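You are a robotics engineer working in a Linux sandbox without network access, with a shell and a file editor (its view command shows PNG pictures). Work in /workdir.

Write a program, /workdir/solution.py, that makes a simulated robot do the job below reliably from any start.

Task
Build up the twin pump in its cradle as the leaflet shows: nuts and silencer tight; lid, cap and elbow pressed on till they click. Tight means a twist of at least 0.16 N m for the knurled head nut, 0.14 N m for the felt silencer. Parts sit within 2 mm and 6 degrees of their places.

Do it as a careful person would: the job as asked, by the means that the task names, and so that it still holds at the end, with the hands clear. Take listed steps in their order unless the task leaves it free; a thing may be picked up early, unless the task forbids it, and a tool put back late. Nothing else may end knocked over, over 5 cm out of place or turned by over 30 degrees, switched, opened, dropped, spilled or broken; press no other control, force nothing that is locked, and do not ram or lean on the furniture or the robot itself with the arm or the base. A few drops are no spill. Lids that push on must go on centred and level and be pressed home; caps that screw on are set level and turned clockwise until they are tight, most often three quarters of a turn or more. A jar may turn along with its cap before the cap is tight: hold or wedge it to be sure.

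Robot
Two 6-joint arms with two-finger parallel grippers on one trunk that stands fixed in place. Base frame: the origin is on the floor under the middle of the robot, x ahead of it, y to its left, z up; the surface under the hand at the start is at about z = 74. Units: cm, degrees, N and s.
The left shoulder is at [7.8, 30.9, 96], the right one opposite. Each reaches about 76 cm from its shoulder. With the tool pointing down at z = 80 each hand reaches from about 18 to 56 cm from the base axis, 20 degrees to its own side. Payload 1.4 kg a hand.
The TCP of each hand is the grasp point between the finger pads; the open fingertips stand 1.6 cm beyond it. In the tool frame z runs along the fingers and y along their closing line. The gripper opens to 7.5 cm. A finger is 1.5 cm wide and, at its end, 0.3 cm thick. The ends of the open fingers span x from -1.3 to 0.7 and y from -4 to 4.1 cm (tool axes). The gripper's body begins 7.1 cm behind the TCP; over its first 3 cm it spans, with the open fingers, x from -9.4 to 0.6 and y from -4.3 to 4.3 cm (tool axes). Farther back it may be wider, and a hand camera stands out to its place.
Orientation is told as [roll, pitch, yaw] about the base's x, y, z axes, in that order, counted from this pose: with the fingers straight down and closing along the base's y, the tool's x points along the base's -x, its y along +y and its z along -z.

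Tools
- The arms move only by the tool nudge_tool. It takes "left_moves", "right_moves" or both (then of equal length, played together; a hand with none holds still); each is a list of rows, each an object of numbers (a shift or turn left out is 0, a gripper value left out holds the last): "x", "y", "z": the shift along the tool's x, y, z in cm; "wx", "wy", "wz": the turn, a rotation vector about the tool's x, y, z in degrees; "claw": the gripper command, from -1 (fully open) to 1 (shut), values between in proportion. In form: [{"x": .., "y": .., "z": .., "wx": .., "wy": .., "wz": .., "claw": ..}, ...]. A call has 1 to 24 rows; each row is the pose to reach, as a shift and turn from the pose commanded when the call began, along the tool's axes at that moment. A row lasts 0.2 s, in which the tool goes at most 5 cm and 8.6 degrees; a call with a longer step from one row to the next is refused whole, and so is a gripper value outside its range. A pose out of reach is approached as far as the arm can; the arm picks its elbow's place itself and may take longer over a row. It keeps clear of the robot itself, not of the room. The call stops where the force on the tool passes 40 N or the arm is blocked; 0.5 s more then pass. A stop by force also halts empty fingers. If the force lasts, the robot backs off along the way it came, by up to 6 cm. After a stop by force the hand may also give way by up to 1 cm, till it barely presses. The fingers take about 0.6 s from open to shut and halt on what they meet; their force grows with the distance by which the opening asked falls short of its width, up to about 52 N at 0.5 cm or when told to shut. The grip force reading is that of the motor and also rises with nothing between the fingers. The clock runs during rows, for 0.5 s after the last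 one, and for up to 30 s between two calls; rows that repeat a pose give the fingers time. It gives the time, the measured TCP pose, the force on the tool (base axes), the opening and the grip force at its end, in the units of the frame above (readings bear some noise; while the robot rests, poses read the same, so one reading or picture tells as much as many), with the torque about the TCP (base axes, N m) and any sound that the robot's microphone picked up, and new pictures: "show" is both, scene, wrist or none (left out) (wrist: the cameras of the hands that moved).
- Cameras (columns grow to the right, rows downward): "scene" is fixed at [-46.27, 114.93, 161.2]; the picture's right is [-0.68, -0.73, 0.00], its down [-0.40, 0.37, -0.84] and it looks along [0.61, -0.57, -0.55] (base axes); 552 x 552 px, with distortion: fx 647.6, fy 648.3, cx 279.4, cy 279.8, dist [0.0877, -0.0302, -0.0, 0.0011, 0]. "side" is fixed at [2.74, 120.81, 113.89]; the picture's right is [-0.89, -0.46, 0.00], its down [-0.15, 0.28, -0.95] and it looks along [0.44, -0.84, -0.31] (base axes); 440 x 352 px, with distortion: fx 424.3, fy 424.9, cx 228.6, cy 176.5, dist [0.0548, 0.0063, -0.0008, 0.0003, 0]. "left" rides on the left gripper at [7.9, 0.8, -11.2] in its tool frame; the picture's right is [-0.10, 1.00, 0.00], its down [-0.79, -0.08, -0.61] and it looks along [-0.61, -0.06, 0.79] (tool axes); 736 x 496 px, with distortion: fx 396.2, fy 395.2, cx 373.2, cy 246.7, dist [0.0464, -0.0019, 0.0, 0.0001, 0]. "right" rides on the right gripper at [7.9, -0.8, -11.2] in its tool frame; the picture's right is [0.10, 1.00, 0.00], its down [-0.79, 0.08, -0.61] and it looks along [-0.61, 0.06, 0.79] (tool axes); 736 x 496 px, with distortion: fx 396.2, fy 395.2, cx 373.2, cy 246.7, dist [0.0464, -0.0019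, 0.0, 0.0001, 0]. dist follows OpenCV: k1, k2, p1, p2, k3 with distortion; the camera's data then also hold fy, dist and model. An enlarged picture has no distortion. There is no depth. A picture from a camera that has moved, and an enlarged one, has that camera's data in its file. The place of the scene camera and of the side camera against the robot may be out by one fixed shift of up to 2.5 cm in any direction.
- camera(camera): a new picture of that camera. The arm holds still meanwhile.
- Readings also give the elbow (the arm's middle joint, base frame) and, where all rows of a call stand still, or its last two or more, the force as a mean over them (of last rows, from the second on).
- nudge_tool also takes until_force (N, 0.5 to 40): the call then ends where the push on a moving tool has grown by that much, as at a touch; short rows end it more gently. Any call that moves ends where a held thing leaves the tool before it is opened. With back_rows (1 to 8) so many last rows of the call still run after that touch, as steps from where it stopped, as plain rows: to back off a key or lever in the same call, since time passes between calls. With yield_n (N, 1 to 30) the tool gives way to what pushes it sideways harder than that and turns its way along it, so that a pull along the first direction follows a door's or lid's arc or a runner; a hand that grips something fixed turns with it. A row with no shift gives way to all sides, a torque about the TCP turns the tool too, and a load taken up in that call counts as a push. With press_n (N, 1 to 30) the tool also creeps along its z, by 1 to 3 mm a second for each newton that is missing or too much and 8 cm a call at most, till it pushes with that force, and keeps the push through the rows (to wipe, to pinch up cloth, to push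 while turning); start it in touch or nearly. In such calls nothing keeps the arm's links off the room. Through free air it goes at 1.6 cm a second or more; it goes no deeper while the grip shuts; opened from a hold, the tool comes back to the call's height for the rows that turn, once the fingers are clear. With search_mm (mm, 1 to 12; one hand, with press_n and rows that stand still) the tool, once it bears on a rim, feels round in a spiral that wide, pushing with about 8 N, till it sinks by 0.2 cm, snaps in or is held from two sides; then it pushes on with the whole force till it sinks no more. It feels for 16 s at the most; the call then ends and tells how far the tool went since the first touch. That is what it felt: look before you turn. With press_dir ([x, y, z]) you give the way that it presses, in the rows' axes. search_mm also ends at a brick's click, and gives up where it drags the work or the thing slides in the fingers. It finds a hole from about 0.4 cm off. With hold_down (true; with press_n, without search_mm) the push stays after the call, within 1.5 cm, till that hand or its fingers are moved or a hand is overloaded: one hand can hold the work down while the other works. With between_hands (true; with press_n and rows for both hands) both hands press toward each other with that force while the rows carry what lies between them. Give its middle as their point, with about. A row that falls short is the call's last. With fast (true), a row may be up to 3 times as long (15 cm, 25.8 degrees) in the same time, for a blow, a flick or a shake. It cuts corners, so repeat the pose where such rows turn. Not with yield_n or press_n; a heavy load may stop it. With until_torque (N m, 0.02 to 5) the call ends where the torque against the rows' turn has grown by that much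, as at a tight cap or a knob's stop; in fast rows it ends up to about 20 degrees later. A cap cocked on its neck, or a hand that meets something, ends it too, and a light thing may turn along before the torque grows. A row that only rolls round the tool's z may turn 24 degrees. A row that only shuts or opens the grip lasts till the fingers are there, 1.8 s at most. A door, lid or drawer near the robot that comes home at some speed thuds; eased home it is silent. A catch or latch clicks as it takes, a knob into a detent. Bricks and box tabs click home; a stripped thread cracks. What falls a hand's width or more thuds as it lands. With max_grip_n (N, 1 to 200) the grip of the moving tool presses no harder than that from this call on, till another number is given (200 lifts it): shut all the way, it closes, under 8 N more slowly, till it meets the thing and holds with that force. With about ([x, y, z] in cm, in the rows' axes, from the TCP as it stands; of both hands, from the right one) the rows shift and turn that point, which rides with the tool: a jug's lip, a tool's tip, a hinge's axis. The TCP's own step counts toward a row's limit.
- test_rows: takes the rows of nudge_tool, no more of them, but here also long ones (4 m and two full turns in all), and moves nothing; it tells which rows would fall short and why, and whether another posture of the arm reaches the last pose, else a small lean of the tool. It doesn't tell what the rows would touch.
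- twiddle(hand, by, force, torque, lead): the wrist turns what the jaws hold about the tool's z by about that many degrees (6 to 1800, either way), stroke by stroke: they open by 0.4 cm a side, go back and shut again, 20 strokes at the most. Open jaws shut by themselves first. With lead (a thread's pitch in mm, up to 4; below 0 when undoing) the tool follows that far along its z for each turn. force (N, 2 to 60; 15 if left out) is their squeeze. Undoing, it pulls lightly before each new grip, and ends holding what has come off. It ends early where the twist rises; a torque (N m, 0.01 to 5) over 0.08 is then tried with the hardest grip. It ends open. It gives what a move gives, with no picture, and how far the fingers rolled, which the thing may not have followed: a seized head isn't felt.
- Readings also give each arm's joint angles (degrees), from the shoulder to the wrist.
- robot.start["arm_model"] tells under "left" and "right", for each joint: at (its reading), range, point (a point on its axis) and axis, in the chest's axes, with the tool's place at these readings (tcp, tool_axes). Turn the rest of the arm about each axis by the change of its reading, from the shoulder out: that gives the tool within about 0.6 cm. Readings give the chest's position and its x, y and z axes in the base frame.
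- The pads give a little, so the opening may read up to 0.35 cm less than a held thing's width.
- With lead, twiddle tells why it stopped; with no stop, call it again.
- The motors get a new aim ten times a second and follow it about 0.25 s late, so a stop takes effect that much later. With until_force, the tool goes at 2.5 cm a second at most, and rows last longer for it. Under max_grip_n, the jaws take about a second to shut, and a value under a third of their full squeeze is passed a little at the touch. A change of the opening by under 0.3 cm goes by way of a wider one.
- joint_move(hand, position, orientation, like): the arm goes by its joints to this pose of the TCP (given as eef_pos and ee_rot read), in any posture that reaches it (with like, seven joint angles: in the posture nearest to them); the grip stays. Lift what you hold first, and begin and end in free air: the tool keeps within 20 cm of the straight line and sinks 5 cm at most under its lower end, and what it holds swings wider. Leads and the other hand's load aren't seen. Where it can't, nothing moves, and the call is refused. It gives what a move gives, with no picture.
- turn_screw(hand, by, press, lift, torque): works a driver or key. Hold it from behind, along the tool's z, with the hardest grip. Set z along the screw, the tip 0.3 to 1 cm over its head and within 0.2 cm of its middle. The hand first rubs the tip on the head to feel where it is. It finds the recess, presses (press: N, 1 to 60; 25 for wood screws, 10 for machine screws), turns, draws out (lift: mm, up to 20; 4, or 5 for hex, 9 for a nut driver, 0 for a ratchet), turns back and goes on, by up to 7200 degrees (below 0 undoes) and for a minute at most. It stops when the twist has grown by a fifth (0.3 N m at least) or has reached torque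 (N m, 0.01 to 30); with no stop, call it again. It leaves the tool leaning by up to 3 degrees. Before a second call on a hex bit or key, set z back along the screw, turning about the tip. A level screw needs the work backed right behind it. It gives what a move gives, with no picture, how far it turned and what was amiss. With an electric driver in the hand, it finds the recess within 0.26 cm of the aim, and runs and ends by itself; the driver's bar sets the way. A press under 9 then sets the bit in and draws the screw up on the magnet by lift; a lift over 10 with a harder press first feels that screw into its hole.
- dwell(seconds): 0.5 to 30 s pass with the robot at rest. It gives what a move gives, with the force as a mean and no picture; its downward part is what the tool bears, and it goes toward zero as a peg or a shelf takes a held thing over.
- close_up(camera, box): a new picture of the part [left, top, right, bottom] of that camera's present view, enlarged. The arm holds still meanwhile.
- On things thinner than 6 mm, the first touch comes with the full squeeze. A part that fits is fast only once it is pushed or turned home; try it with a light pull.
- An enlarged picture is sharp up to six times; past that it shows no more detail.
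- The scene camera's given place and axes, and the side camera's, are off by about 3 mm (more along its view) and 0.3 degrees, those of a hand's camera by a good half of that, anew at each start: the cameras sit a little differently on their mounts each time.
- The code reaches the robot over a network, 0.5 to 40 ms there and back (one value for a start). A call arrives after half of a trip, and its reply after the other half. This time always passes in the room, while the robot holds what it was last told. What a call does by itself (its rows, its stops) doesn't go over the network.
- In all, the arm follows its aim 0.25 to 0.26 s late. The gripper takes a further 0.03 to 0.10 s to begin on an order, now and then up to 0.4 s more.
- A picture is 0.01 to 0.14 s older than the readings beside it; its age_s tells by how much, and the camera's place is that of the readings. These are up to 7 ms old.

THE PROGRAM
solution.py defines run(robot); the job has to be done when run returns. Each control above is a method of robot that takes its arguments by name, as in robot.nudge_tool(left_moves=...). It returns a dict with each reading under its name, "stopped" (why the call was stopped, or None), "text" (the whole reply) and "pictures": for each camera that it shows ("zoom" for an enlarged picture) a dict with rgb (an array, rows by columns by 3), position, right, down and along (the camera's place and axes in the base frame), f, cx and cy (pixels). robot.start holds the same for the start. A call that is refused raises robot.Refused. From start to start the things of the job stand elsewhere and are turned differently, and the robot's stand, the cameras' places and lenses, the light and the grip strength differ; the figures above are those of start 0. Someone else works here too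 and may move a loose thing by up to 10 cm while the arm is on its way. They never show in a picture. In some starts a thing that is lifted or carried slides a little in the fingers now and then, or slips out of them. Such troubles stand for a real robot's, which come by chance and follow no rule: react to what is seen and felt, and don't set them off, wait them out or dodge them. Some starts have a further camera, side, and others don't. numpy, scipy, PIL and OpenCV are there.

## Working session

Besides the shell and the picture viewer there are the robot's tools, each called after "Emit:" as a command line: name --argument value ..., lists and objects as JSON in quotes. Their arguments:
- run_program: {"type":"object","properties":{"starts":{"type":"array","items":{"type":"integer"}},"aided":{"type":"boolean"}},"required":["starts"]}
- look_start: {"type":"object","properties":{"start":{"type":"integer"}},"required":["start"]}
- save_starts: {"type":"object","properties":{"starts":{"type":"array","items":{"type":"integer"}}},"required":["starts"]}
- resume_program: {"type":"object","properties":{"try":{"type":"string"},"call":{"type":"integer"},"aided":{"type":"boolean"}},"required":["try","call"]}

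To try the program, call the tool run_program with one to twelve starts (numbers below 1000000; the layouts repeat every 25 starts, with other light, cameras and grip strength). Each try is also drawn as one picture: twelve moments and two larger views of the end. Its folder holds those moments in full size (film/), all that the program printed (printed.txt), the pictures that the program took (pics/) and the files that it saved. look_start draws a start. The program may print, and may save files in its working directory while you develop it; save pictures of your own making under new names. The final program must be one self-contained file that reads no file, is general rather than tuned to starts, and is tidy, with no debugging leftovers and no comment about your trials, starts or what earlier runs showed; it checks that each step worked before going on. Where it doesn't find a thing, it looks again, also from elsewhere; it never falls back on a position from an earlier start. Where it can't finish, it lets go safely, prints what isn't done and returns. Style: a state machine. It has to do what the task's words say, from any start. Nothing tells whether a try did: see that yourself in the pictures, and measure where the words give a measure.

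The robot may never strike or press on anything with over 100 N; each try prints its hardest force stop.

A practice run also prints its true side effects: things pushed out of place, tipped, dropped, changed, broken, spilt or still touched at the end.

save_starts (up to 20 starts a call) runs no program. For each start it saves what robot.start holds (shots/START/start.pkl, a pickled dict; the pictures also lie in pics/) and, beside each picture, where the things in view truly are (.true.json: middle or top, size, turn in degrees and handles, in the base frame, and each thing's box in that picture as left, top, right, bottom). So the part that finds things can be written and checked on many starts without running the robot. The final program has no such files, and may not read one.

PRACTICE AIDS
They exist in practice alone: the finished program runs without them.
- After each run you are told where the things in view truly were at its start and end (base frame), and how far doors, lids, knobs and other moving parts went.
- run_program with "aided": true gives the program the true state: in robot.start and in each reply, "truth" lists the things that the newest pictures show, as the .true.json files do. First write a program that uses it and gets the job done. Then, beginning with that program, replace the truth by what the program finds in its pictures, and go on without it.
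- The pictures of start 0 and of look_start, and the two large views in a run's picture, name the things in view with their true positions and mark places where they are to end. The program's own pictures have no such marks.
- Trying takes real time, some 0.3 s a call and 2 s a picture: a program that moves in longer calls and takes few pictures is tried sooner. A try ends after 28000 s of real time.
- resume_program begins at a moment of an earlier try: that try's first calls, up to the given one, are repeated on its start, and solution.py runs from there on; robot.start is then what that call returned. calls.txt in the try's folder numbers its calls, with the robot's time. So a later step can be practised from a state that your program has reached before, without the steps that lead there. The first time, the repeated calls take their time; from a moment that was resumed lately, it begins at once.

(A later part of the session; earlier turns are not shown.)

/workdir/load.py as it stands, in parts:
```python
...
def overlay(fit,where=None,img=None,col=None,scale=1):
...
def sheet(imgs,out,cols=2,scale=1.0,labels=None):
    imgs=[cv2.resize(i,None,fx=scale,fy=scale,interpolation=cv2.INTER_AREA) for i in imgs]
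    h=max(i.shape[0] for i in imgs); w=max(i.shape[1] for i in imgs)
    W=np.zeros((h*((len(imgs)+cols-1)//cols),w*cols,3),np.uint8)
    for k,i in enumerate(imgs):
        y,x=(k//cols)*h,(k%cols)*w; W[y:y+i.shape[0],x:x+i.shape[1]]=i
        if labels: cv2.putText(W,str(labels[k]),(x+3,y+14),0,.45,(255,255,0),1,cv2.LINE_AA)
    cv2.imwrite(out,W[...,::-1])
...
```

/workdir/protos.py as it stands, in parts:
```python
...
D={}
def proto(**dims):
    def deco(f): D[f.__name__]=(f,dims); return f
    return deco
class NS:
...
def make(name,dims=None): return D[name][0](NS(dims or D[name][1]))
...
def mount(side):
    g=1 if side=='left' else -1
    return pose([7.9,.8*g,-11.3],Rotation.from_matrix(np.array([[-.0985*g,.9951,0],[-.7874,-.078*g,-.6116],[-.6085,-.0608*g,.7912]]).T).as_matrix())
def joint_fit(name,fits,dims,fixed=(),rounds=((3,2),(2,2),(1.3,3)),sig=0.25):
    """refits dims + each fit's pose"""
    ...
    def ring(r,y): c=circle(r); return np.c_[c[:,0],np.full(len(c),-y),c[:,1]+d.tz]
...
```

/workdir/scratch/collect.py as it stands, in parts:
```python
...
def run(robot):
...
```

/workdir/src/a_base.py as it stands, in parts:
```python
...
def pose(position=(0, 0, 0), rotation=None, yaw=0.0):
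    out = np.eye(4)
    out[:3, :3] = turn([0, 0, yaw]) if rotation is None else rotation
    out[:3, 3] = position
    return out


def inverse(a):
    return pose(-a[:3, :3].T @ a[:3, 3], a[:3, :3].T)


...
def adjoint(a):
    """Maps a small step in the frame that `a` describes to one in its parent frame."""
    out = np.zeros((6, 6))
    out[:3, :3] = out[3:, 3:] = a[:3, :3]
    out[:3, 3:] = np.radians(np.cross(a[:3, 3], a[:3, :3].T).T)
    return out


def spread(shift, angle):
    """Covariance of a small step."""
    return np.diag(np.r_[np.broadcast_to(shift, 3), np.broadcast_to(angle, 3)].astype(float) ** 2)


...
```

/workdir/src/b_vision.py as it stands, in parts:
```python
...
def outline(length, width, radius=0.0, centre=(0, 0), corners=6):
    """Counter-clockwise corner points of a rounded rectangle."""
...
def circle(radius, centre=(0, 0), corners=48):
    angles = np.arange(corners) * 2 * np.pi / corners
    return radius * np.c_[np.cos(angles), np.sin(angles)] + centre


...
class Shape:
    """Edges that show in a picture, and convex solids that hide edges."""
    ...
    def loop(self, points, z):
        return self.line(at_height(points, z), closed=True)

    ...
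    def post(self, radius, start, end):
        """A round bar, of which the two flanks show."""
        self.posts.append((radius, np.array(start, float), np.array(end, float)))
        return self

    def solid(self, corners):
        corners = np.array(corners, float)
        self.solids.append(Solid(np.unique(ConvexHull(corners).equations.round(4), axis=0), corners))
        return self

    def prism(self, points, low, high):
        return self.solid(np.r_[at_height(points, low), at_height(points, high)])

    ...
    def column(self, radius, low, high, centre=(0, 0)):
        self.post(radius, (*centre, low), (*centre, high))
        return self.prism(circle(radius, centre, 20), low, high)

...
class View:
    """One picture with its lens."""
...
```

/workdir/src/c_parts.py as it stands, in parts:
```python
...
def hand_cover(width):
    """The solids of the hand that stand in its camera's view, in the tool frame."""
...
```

View /tmp/h2.png

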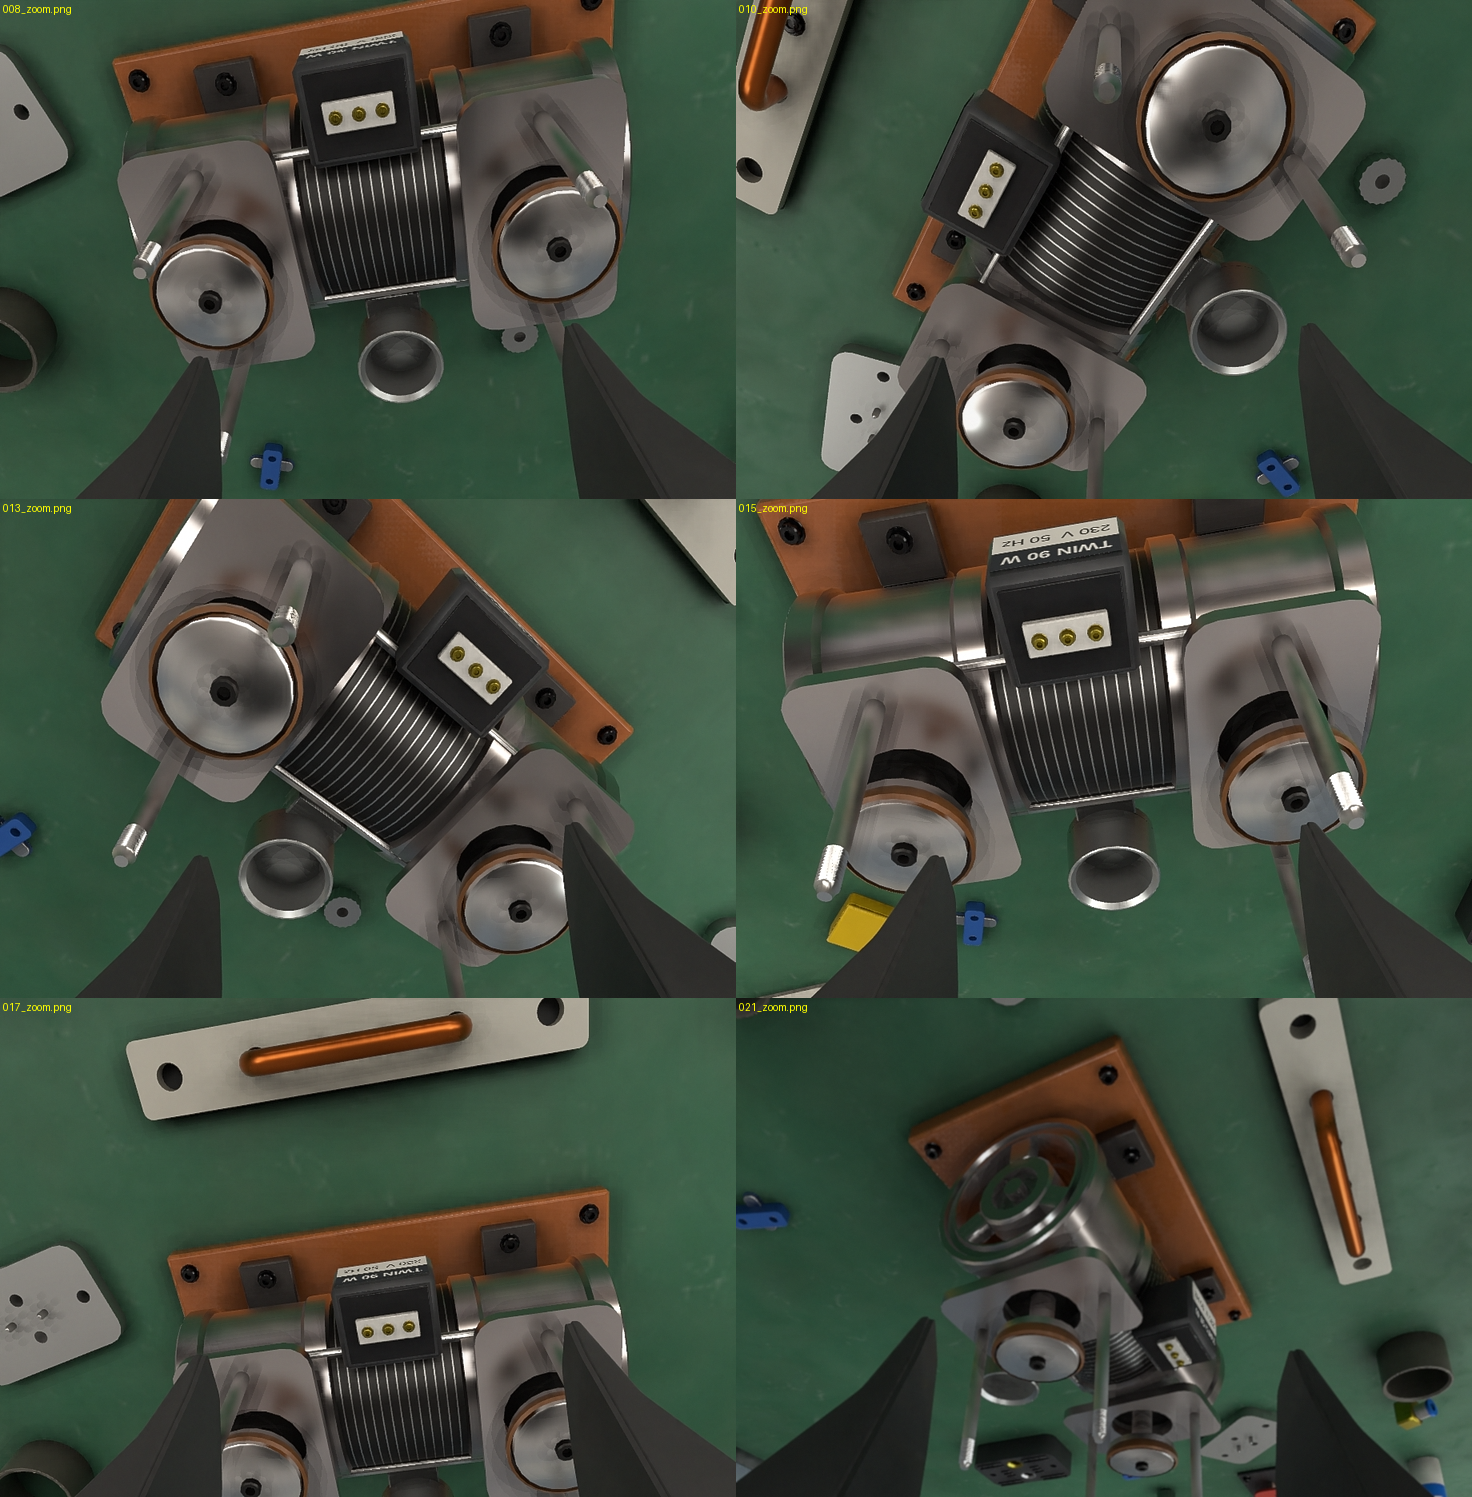

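```bash
cd /workdir && cat >> protos.py <<'EOF'
@proto(cx=6.2,cy=11.0,cz=0.8,dl=8.8,dw=5.6,dr=1.0,dz=10.7,hr=1.87,sx=3.4,sr=0.295,tz=18.3,tr=0.165,sz=17.9,pr=2.2,pz=13.0,pr2=2.0,pz2=13.27,cupx=6.0,cupz=10.05,cupr=1.83,cupi=1.58,cupiz=9.9,
       tx=-4.5,tl=1.03,tw=2.41,tzz=10.37,br=0.22,bz=10.5,bs=0.8,bx=-4.5,bl=3.4,bw=4.0,boxz=9.5,gx=-4.5,gl=2.9,gw=3.5,gz=10.1,kx=4.21,kl=2.43,kw=2.58,kz=1.71,scr=0.46,scz=1.0,scx=5.19,scy=10.0,nr=.36,nz=13.7)
def pump2(d):
    s=Shape(0.3)
    s.prism(outline(2*d.cx,2*d.cy),0,d.cz).loop(outline(2*d.cx,2*d.cy),d.cz)
    s.solid([[4.3*np.cos(a),y,5.6+4.3*np.sin(a)] for a in np.arange(16)*np.pi/8 for y in (-9.6,9.6)])
    for y in (-6,6):
        o=outline(d.dl,d.dw,d.dr,(0,y)); s.prism(o,10.1,d.dz).loop(o,d.dz).ring(d.hr,d.dz,(0,y))
        s.prism(circle(d.pr,(0,y),20),12.3,d.pz).ring(d.pr,d.pz,(0,y)).ring(d.pr2,d.pz2,(0,y)).ring(d.nr,d.nz,(0,y))
        for x in (-1,1):
            s.column(d.sr,d.dz+.3,d.sz,(x*d.sx,y)).ring(d.tr,d.tz,(x*d.sx,y))
            s.ring(d.scr,d.scz,(x*d.scx,y/6*d.scy))
            s.loop(outline(d.kl,d.kw,0,(x*d.kx,y)),d.kz)
    s.post(d.cupr,(d.cupx,0,7.4),(d.cupx,0,d.cupz)).prism(circle(d.cupr,(d.cupx,0),20),7.2,9.85).ring(d.cupr,d.cupz,(d.cupx,0)).ring(d.cupi,d.cupiz,(d.cupx,0))
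    o=outline(d.bl,d.bw,0,(d.bx,0)); s.prism(o,7,d.boxz).loop(o,d.boxz)
    o=outline(d.gl,d.gw,0,(d.gx,0)); s.prism(o,9,d.gz).loop(o,d.gz)
    s.loop(outline(d.tl,d.tw,0,(d.tx,0)),d.tzz)
    for k in (-1,0,1): s.ring(d.br,d.bz,(d.tx,k*d.bs))
    return s
EOF
cat > scratch/dims2.py <<'EOF'
from protos import *
fits=[]; P=make('pump2')
for st in (1,4,12,17):
    C,log=pickle.load(open('runs/007_start%d/log.pkl'%st,'rb'))
    for o in log:
        if 'zoom' in o.get('pictures',{}) and o.get('side') in('left','right'):
            v=View(o['pictures']['zoom']); side=o['side']; T=v.stated@inverse(mount(side)); A=adjoint(inverse(pose(C))@T)
            f=Fit(v,P,inverse(v.stated)@pose(C),A@spread(.5,3)@A.T,Shape().add(hand_cover(7.5),inverse(mount(side)))).run(4,2500)
            if f.score>.6: fits.append(f)
print(len(fits),np.round([f.score for f in fits],2))
joint_fit('pump2',fits,D['pump2'][1],fixed=('sx','dz','sz'),rounds=((2.5,3),(1.5,4)))
print(np.round([f.score for f in fits],2))
sheet([overlay(f) for f in fits[:4]],'/tmp/h.png',2)
EOF
./py scratch/dims2.py
```

```text
0 []
pump2 cx=6.200?, cy=11.000?, cz=0.800?, dl=8.800?, dw=5.600?, dr=1.000?, hr=1.870?, sr=0.295?, tz=18.300?, tr=0.165?, pr=2.200?, pz=13.000?, pr2=2.000?, pz2=13.270?, cupx=6.000?, cupz=10.050?, cupr=1.830?, cupi=1.580?, cupiz=9.900?, tx=-4.500?, tl=1.030?, tw=2.410?, tzz=10.370?, br=0.220?, bz=10.500?, bs=0.800?, bx=-4.500?, bl=3.400?, bw=4.000?, boxz=9.500?, gx=-4.500?, gl=2.900?, gw=3.500?, gz=10.100?, kx=4.210?, kl=2.430?, kw=2.580?, kz=1.710?, scr=0.460?, scz=1.000?, scx=5.190?, scy=10.000?, nr=0.360?, nz=13.700?
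[]Traceback (most recent call last):
  File "/workdir/scratch/dims2.py", line 13, in <module>
    sheet([overlay(f) for f in fits[:4]],'/tmp/h.png',2)
    ~~~~~^^^^^^^^^^^^^^^^^^^^^^^^^^^^^^^^^^^^^^^^^^^^^^^
  File "/workdir/load.py", line 16, in sheet
    h=max(i.shape[0] for i in imgs); w=max(i.shape[1] for i in imgs)
ValueError: max() iterable argument is empty
```

View /tmp/h.png

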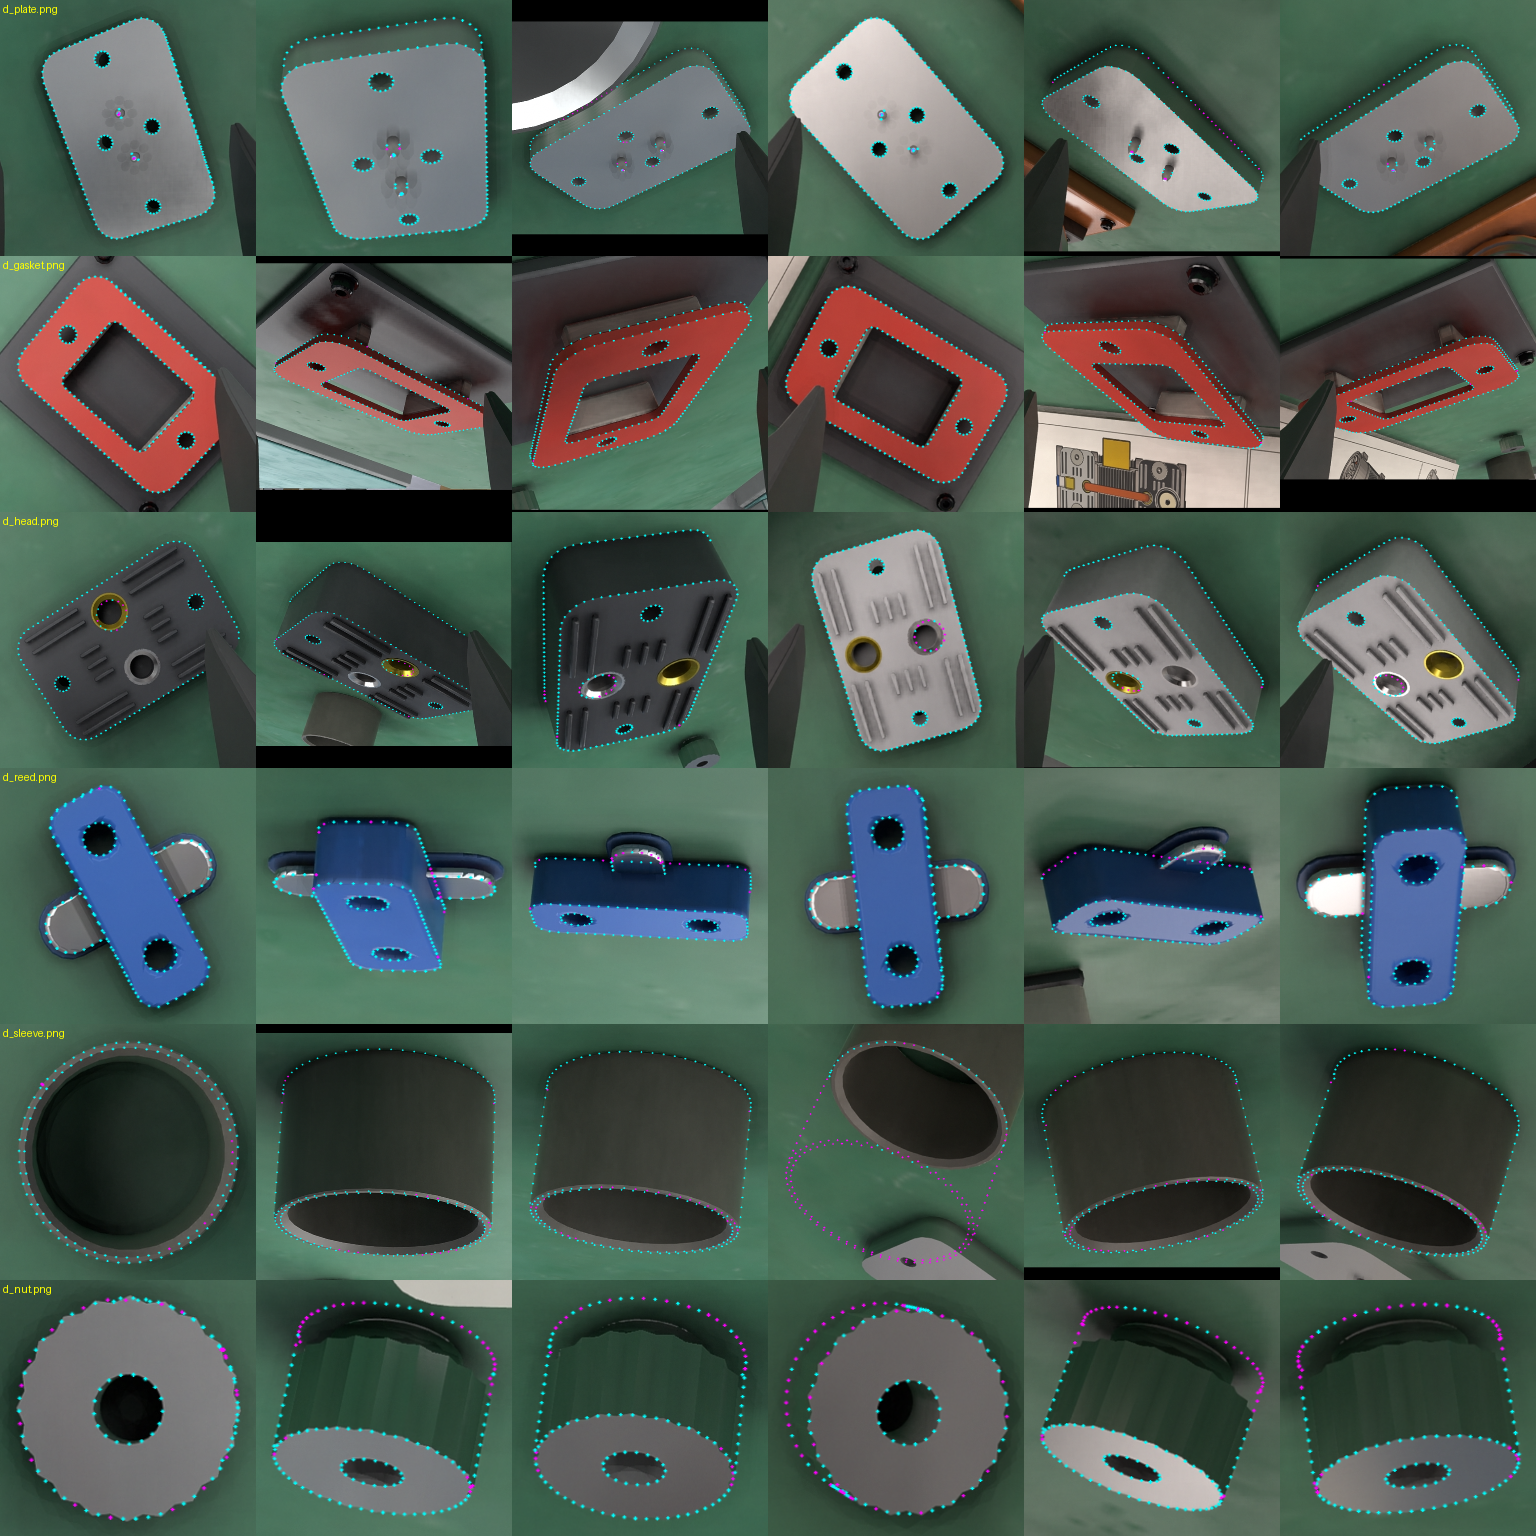

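```bash
cd /workdir && ls && wc -l src/*.py scratch/*.py protos.py load.py
```

```text
__pycache__
devlib.py
kin.py
load.py
pics
protos.py
py
runs
scratch
shots
solution.py
src
start0
tools
  104 src/a_base.py
  327 src/b_vision.py
   59 src/c_parts.py
  336 src/d_arm.py
   77 src/e_route.py
    9 scratch/chk.py
   63 scratch/collect.py
   39 scratch/dims.py
   13 scratch/dims2.py
   23 scratch/em1.py
   25 scratch/em2.py
   42 scratch/em3.py
   22 scratch/far.py
    8 scratch/fr1.py
   12 scratch/hand1.py
   22 scratch/room.py
   26 scratch/room2.py
    8 scratch/t1.py
    7 scratch/v1.py
  160 protos.py
   22 load.py
 1404 total
```

```bash
cd /workdir && cat src/a_base.py src/b_vision.py
```

```text
"""Builds up the twin pump in its cradle with a two-armed robot.

Lengths are in cm and angles in degrees. Poses are 4 x 4 matrices.
"""
import itertools

import cv2
import numpy as np
from scipy.sparse.csgraph import dijkstra
from scipy.spatial import ConvexHull
from scipy.spatial.transform import Rotation

cv2.setNumThreads(1)

TABLE = 74.0
UP = np.array([0.0, 0.0, 1.0])
DOWNWARD = np.diag([-1.0, 1.0, -1.0])


# ---------------------------------------------------------------- geometry

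def turn(vector):
    """Rotation matrix of a rotation vector."""
    return cv2.Rodrigues(np.radians(np.asarray(vector, float)))[0]


def turn_of(matrix):
    """Rotation vector of a rotation matrix."""
    return Rotation.from_matrix(matrix[:3, :3]).as_rotvec(degrees=True)


def pose(position=(0, 0, 0), rotation=None, yaw=0.0):
    out = np.eye(4)
    out[:3, :3] = turn([0, 0, yaw]) if rotation is None else rotation
    out[:3, 3] = position
    return out


def inverse(a):
    return pose(-a[:3, :3].T @ a[:3, 3], a[:3, :3].T)


def carry(a, points):
    return np.asarray(points, float) @ a[:3, :3].T + a[:3, 3]


def shifted(a, shift):
    return pose(a[:3, 3] + shift, a[:3, :3])


def step(six):
    """Pose of a small step: three shifts and a rotation vector."""
    return pose(six[:3], turn(six[3:]))


def step_of(a):
    return np.r_[a[:3, 3], turn_of(a)]


def adjoint(a):
    """Maps a small step in the frame that `a` describes to one in its parent frame."""
    out = np.zeros((6, 6))
    out[:3, :3] = out[3:, 3:] = a[:3, :3]
    out[:3, 3:] = np.radians(np.cross(a[:3, 3], a[:3, :3].T).T)
    return out


def spread(shift, angle):
    """Covariance of a small step."""
    return np.diag(np.r_[np.broadcast_to(shift, 3), np.broadcast_to(angle, 3)].astype(float) ** 2)


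def unit(v):
    return v / np.maximum(np.linalg.norm(v, axis=-1, keepdims=True), 1e-9)


def norm(v):
    return float(np.linalg.norm(v))


def wrap(angle, period=360.0):
    return (angle + period / 2) % period - period / 2


def heading(v):
    return float(np.degrees(np.arctan2(v[1], v[0])))


def yaw_of(a):
    return heading([a[0, 0] + a[1, 1], a[1, 0] - a[0, 1]])


def tilt_of(a):
    return float(np.degrees(np.arccos(np.clip(a[2, 2], -1, 1))))


def level_dir(angle):
    return np.array([np.cos(np.radians(angle)), np.sin(np.radians(angle)), 0.0])


def leaning(yaw, tilt):
    """Rotation of a tool that points down, turned by `yaw`, with its tips swung forward by `tilt`."""
    return turn([0, 0, yaw]) @ turn([0, -tilt, 0]) @ DOWNWARD

# ---------------------------------------------------------------- shapes and their fit to pictures

def outline(length, width, radius=0.0, centre=(0, 0), corners=6):
    """Counter-clockwise corner points of a rounded rectangle."""
    points = []
    for quarter, (sx, sy) in enumerate(((1, 1), (-1, 1), (-1, -1), (1, -1))):
        for angle in np.linspace(0, np.pi / 2, corners if radius else 1) + quarter * np.pi / 2:
            points.append([sx * (length / 2 - radius) + radius * np.cos(angle),
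                           sy * (width / 2 - radius) + radius * np.sin(angle)])
    return np.array(points) + centre


def circle(radius, centre=(0, 0), corners=48):
    angles = np.arange(corners) * 2 * np.pi / corners
    return radius * np.c_[np.cos(angles), np.sin(angles)] + centre


def at_height(points, z):
    return np.c_[points, np.full(len(points), float(z))]


class Solid:
    """A convex body."""

    def __init__(self, planes, corners):
        self.planes, self.corners = planes, corners
        self.low, self.high = corners.min(0), corners.max(0)
        self.centre = (self.low + self.high) / 2
        self.radius = np.linalg.norm(corners - self.centre, axis=1).max()


class Shape:
    """Edges that show in a picture, and convex solids that hide edges."""

    def __init__(self, spacing=0.25, contrast=1.0):
        self.spacing, self.contrast = spacing, contrast
        self.points, self.tangents = np.zeros((0, 3)), np.zeros((0, 3))
        self.posts, self.solids = [], []

    def line(self, corners, closed=False):
        corners = np.array(corners, float)
        if closed:
            corners = np.r_[corners, corners[:1]]
        run = np.r_[0, np.cumsum(np.linalg.norm(np.diff(corners, axis=0), axis=1))]
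        count = max(int(run[-1] / self.spacing + 0.37), 14 if closed else 2)
        marks = (np.arange(count) + 0.5) * run[-1] / count

        def along(s):
            return np.stack([np.interp(s, run, c) for c in corners.T], 1)
        self.points = np.r_[self.points, along(marks)]
        self.tangents = np.r_[self.tangents, unit(along(marks + 0.02) - along(marks - 0.02))]
        return self

    def loop(self, points, z):
        return self.line(at_height(points, z), closed=True)

    def ring(self, radius, z, centre=(0, 0)):
        return self.loop(circle(radius, centre), z)

    def post(self, radius, start, end):
        """A round bar, of which the two flanks show."""
        self.posts.append((radius, np.array(start, float), np.array(end, float)))
        return self

    def solid(self, corners):
        corners = np.array(corners, float)
        self.solids.append(Solid(np.unique(ConvexHull(corners).equations.round(4), axis=0), corners))
        return self

    def prism(self, points, low, high):
        return self.solid(np.r_[at_height(points, low), at_height(points, high)])

    def block(self, points, low, high):
        return self.prism(points, low, high).loop(points, low).loop(points, high)

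    def column(self, radius, low, high, centre=(0, 0)):
        self.post(radius, (*centre, low), (*centre, high))
        return self.prism(circle(radius, centre, 20), low, high)

    def add(self, other, where=np.eye(4), edges=True):
        rotation, shift = where[:3, :3], where[:3, 3]
        if edges:
            self.points = np.r_[self.points, carry(where, other.points)]
            self.tangents = np.r_[self.tangents, other.tangents @ rotation.T]
            self.posts += [(r, carry(where, a), carry(where, b)) for r, a, b in other.posts]
        for solid in other.solids:
            normals = solid.planes[:, :3] @ rotation.T
            self.solids.append(Solid(np.c_[normals, solid.planes[:, 3] - normals @ shift], carry(where, solid.corners)))
        return self

    def hides(self, eye, points, grow=-0.03):
        """Tells for each point whether a solid lies between it and the eye."""
        hidden = np.zeros(len(points), bool)
        rays = points - eye
        directions = unit(rays)
        for solid in self.solids:
            planes, offset = solid.planes, solid.centre - eye
            near = np.flatnonzero(~hidden & (offset @ offset - (directions @ offset) ** 2 < (solid.radius + 0.3) ** 2))
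            if not len(near):
                continue
            rate = rays[near] @ planes[:, :3].T
            rate[np.abs(rate) < 1e-9] = 1e-9
            cross = (grow - planes[:, :3] @ eye - planes[:, 3]) / rate
            enter = np.where(rate < 0, cross, 0).max(1)
            leave = np.where(rate > 0, cross, 1).min(1)
            hidden[near] = np.maximum(enter, 0) < np.minimum(leave, 1)
        return hidden

    def edges(self, eye):
        """Points and tangents of all edges as seen from the eye, hidden ones included."""
        points, tangents = [self.points], [self.tangents]
        for radius, start, end in self.posts:
            axis = unit(end - start)
            toward = eye - start - axis * ((eye - start) @ axis)
            ratio = min(radius / max(norm(toward), 1e-6), 1.0)
            toward = unit(toward)
            count = max(int(norm(end - start) / self.spacing + 0.37), 2)
            spine = start + np.outer((np.arange(count) + 0.5) / count, end - start)
            for side in (-1, 1):
                points.append(spine + radius * (ratio * toward + side * np.sqrt(1 - ratio ** 2) * np.cross(axis, toward)))
                tangents.append(np.tile(axis, (count, 1)))
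        return np.concatenate(points), np.concatenate(tangents)

    def gaps(self, centres, radii, enough):
        """How far each ball is from the solids, at least; gaps wider than `enough` are not told apart."""
        flat = centres.reshape(-1, 3)
        radii = np.broadcast_to(radii, centres.shape[:-1]).ravel()
        gaps = np.full(len(flat), float(enough))
        low, high = flat.T - radii - enough, flat.T + radii + enough
        lowest, highest = low.min(1), high.max(1)
        for solid in self.solids:
            if (lowest > solid.high).any() or (highest < solid.low).any():
                continue
            near = np.flatnonzero((low[2] < solid.high[2]) & (low[1] < solid.high[1]) & (high[1] > solid.low[1]))
            near = near[(low[0, near] < solid.high[0]) & (high[0, near] > solid.low[0])]
            outside = (flat[near] @ solid.planes[:, :3].T + solid.planes[:, 3]).max(1)
            beyond = np.maximum(np.maximum(solid.low - flat[near], flat[near] - solid.high), 0)
            outside = np.where(outside > 0, np.maximum(outside, np.linalg.norm(beyond, axis=1)), outside)
            gaps[near] = np.minimum(gaps[near], outside - radii[near])
        return gaps.reshape(centres.shape[:-1])


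class View:
    """One picture with its lens."""

    BINS = 8

    def __init__(self, picture):
        self.rgb = np.ascontiguousarray(picture["rgb"], np.uint8)
        self.size = np.array(self.rgb.shape[1::-1])
        self.focal = np.array([picture["f"], picture.get("fy", picture["f"])], float)
        self.centre = np.array([picture["cx"], picture["cy"]], float)
        self.dist = np.array(picture.get("dist", np.zeros(5)), float)
        self.stated = pose(picture["position"], Rotation.from_matrix(
            np.c_[picture["right"], picture["down"], picture["along"]]).as_matrix())
        self._slopes = self._distances = None

    def project(self, points):
        flat = points[..., :2] / np.maximum(points[..., 2:], 0.5)
        r2 = np.minimum((flat ** 2).sum(-1, keepdims=True), 3.0)
        k1, k2, p1, p2, _ = self.dist
        skew = 2 * flat * (flat @ [p2, p1])[..., None] + r2 * [p2, p1]
        return (flat * (1 + k1 * r2 + k2 * r2 * r2) + skew) * self.focal + self.centre

    def rays(self, pixels):
        flat = (np.asarray(pixels, float).reshape(-1, 1, 2) - self.centre) / self.focal
        flat = cv2.undistortPoints(flat, np.eye(3), self.dist)[:, 0]
        return np.c_[flat, np.ones(len(flat))]

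    def holds(self, pixels, border=3):
        return ((pixels > border) & (pixels < self.size - 1 - border)).all(-1)

    def slopes(self):
        """Colour gradients along the columns and the rows, scaled so that 1 is a faint edge."""
        if self._slopes is None:
            light = cv2.GaussianBlur(np.sqrt(self.rgb.astype(np.float32) + 12), (0, 0), 0.9)
            mixed = cv2.transform(light, np.array([[.58, .58, .58], [1.2, -1.2, 0], [.6, .6, -1.2]], np.float32))
            gx, gy = (cv2.Sobel(mixed, cv2.CV_32F, *order, scale=0.125) for order in ((1, 0), (0, 1)))
            grain = np.median(np.linalg.norm(gx[::4, ::4], axis=2))
            scale = 1 / max(0.045, 2.5 * grain)
            self._slopes = gx * scale, gy * scale
        return self._slopes

    def distances(self):
        """For each edge direction, the distance to the nearest edge of that direction, at half size."""
        if self._distances is None:
            gx, gy = self.slopes()
            xx, yy, xy = (gx * gx).sum(2), (gy * gy).sum(2), (gx * gy).sum(2)
            angle = 0.5 * np.arctan2(2 * xy, xx - yy)
            strength = np.sqrt(np.hypot(2 * xy, xx - yy)) * 100
            found = cv2.Canny(*((strength * f(angle)).clip(-3e4, 3e4).astype(np.int16) for f in (np.cos, np.sin)),
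                              110, 200, L2gradient=True)
            rows, columns = np.nonzero(found)
            bins = angle[rows, columns] * self.BINS / np.pi
            maps = []
            for k in range(self.BINS):
                free = np.ones((self.size[::-1] + 1) // 2, np.uint8)
                alike = np.abs(wrap(bins - k, self.BINS)) < 0.9
                free[rows[alike] // 2, columns[alike] // 2] = 0
                maps.append(np.minimum(cv2.distanceTransform(free, cv2.DIST_L2, 3) * 2, 255).astype(np.uint8))
            self._distances = np.array(maps)
        return self._distances

    def peaks(self, pixels, normals, reach, contrast=1.0, count=4):
        """The nearest strong edges along each normal: their offsets and their weights."""
        offsets = np.arange(-reach, reach + 1, dtype=np.float32)
        grid = (pixels[:, None] + offsets[None, :, None] * normals[:, None]).astype(np.float32)
        tangent = (normals[:, None, ::-1] * [1.5, -1.5]).astype(np.float32)
        gx, gy = (sum(cv2.remap(g, grid + k * tangent, None, cv2.INTER_LINEAR) for k in (-1, 0, 1)) / 3
                  for g in self.slopes())
        nx, ny = normals[:, 0, None, None], normals[:, 1, None, None]
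        power = np.sqrt(((gx * nx + gy * ny) ** 2).sum(2))
        aside = np.sqrt(((gy * nx - gx * ny) ** 2).sum(2))
        left, middle, right = power[:, :-2], power[:, 1:-1], power[:, 2:]
        clean = np.maximum(middle - 1.6 * aside[:, 1:-1], 0)
        weight = ((middle > left) & (middle >= right)) * clean ** 2 / (clean ** 2 + 1.5 * contrast ** 2)
        weight *= 0.6 + 0.4 * middle / (middle.max(1, keepdims=True) + 1e-6)
        place = offsets[1:-1] + 0.5 * (right - left) / np.maximum(2 * middle - left - right, 1e-6)
        best = np.argsort(-weight * np.exp(-(offsets[1:-1] / reach) ** 2), axis=1)[:, :count]
        return np.take_along_axis(place.clip(-reach, reach), best, 1), np.take_along_axis(weight, best, 1)


class Fit:
    """The pose of a shape in a camera's frame, from the edges in one picture.

    `guess` is the expected pose and `doubt` its covariance, as a step in the shape's frame.
    `cover` holds solids, in the camera's frame, that may hide the shape.
    """

    def __init__(self, view, shape, guess, doubt, cover=None):
        self.view, self.shape, self.cover = view, shape, cover
        self.guess, self.doubt = guess, doubt
        self.pose, self.info = guess, np.zeros((6, 6))
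        self.score, self.count, self.rank = 0.0, 0, -9.0
        self.measured = np.zeros(6)

    def visible(self, where):
        eye = inverse(where)[:3, 3]
        points, tangents = self.shape.edges(eye)
        seen = carry(where, points)
        keep = np.flatnonzero((seen[:, 2] > 2) & self.view.holds(self.view.project(seen)))
        keep = keep[~self.shape.hides(eye, points[keep])]
        if self.cover is not None:
            keep = keep[~self.cover.hides(np.zeros(3), seen[keep], 0.06)]
        return points[keep], tangents[keep]

    def linearise(self, where, points, tangents):
        """Pixels of the edge points, their normals, and how the pixels move with a step."""
        seen = carry(where, points)
        pixels = self.view.project(seen)
        by_shift = np.stack([(self.view.project(seen + 0.01 * axis) - pixels) / 0.01 for axis in where[:3, :3].T], 2)
        by_turn = np.radians(np.cross(points[:, None], by_shift))
        normals = unit(np.einsum("nij,nj->ni", by_shift, tangents))[:, ::-1] * [1, -1]
        return pixels, normals, np.concatenate([by_shift, by_turn], 2)

    def search(self, keep=3, tries=1500):
        """Scatters poses over the doubt and returns those that lie best on the picture's edges."""
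        points, tangents = self.visible(self.guess)
        if len(points) < 12:
            return []
        random = np.random.default_rng(0)
        some = random.permutation(len(points))[:160]
        points, tangents = points[some], tangents[some]
        _, normals, moves = self.linearise(self.guess, points, tangents)
        root = np.linalg.cholesky(self.doubt)
        _, gains, axes = np.linalg.svd((moves @ root).reshape(-1, 6) / np.sqrt(len(points)), full_matrices=False)
        maps = self.view.distances()
        bins = np.rint(np.arctan2(normals[:, 1], normals[:, 0]) * View.BINS / np.pi).astype(int) % View.BINS
        draws = np.r_[np.zeros((1, 6)), random.normal(size=(tries, 6)) * 1.2]
        blur = max(gains[0] * 0.5, 4.0)
        while True:
            steps = draws @ axes @ root.T
            moved = points @ Rotation.from_rotvec(steps[:, 3:], degrees=True).as_matrix().transpose(0, 2, 1)
            pixels = self.view.project(carry(self.guess, moved + steps[:, None, :3]))
            cell = (pixels.clip(0, self.view.size - 1) / 2).astype(int)
            miss = np.where(self.view.holds(pixels), maps[bins, cell[..., 1], cell[..., 0]] / blur, 0.8)
            cost = np.minimum(miss, 1).mean(1) + 0.003 * (draws ** 2).sum(1)
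            order = np.argsort(cost)
            if blur <= 4.0:
                break
            blur = max(blur * 0.55, 4.0)
            parents = draws[order[:40]]
            jitter = random.normal(size=(tries // 2, 6)) * np.minimum(0.6 * blur / gains, 0.5)
            draws = np.r_[parents, parents[np.arange(tries // 2) % 40] + jitter]
        chosen = []
        for k in order[:200]:
            if len(chosen) < keep and all(norm((draws[k] - draws[j]) * gains) > 5 for j in chosen):
                chosen.append(k)
        return [self.guess @ step(steps[k]) for k in chosen]

    def refine(self, where, blurs=(4.0, 2.2, 1.2)):
        """Pulls the edges onto the picture from this pose, and keeps the result if it is the best so far."""
        stiffness = np.linalg.inv(self.doubt)
        points, tangents = self.visible(where)
        for blur in blurs:
            if blur == blurs[-1]:
                points, tangents = self.visible(where)
            if len(points) < 12:
                return self
            pixels, normals, moves = self.linearise(where, points, tangents)
            rows = np.einsum("ni,nij->nj", normals, moves)
            places, weights = self.view.peaks(pixels, normals, int(3 * blur + 3), self.shape.contrast)
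            offset, change = step_of(inverse(self.guess) @ where), np.zeros(6)
            for _ in range(6):
                miss = places - (rows @ change)[:, None]
                match = weights * np.exp(-0.5 * (miss / blur) ** 2)
                share = match / (match.sum(1, keepdims=True) + 0.15)
                scale = min(1.0, 60 / len(points)) / blur ** 2
                info = scale * rows.T @ (rows * share.sum(1)[:, None])
                pull = scale * rows.T @ (share * places).sum(1)
                change = np.linalg.solve(info + stiffness, pull - stiffness @ offset)
            where = where @ step(change)
        score = float(np.minimum(match.max(1) / 0.6, 1).mean())
        total = offset + change
        rank = score * len(points) / (len(points) + 15) - 0.003 * total @ stiffness @ total
        if rank > self.rank:
            self.pose, self.info, self.score, self.count, self.rank = where, info, score, len(points), rank
            self.measured = pull + info @ offset
        return self

    def run(self, keep=3, tries=1500):
        self.refine(self.guess)
        for start in self.search(keep, tries) if keep else ():
            self.refine(start)
        return self
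```

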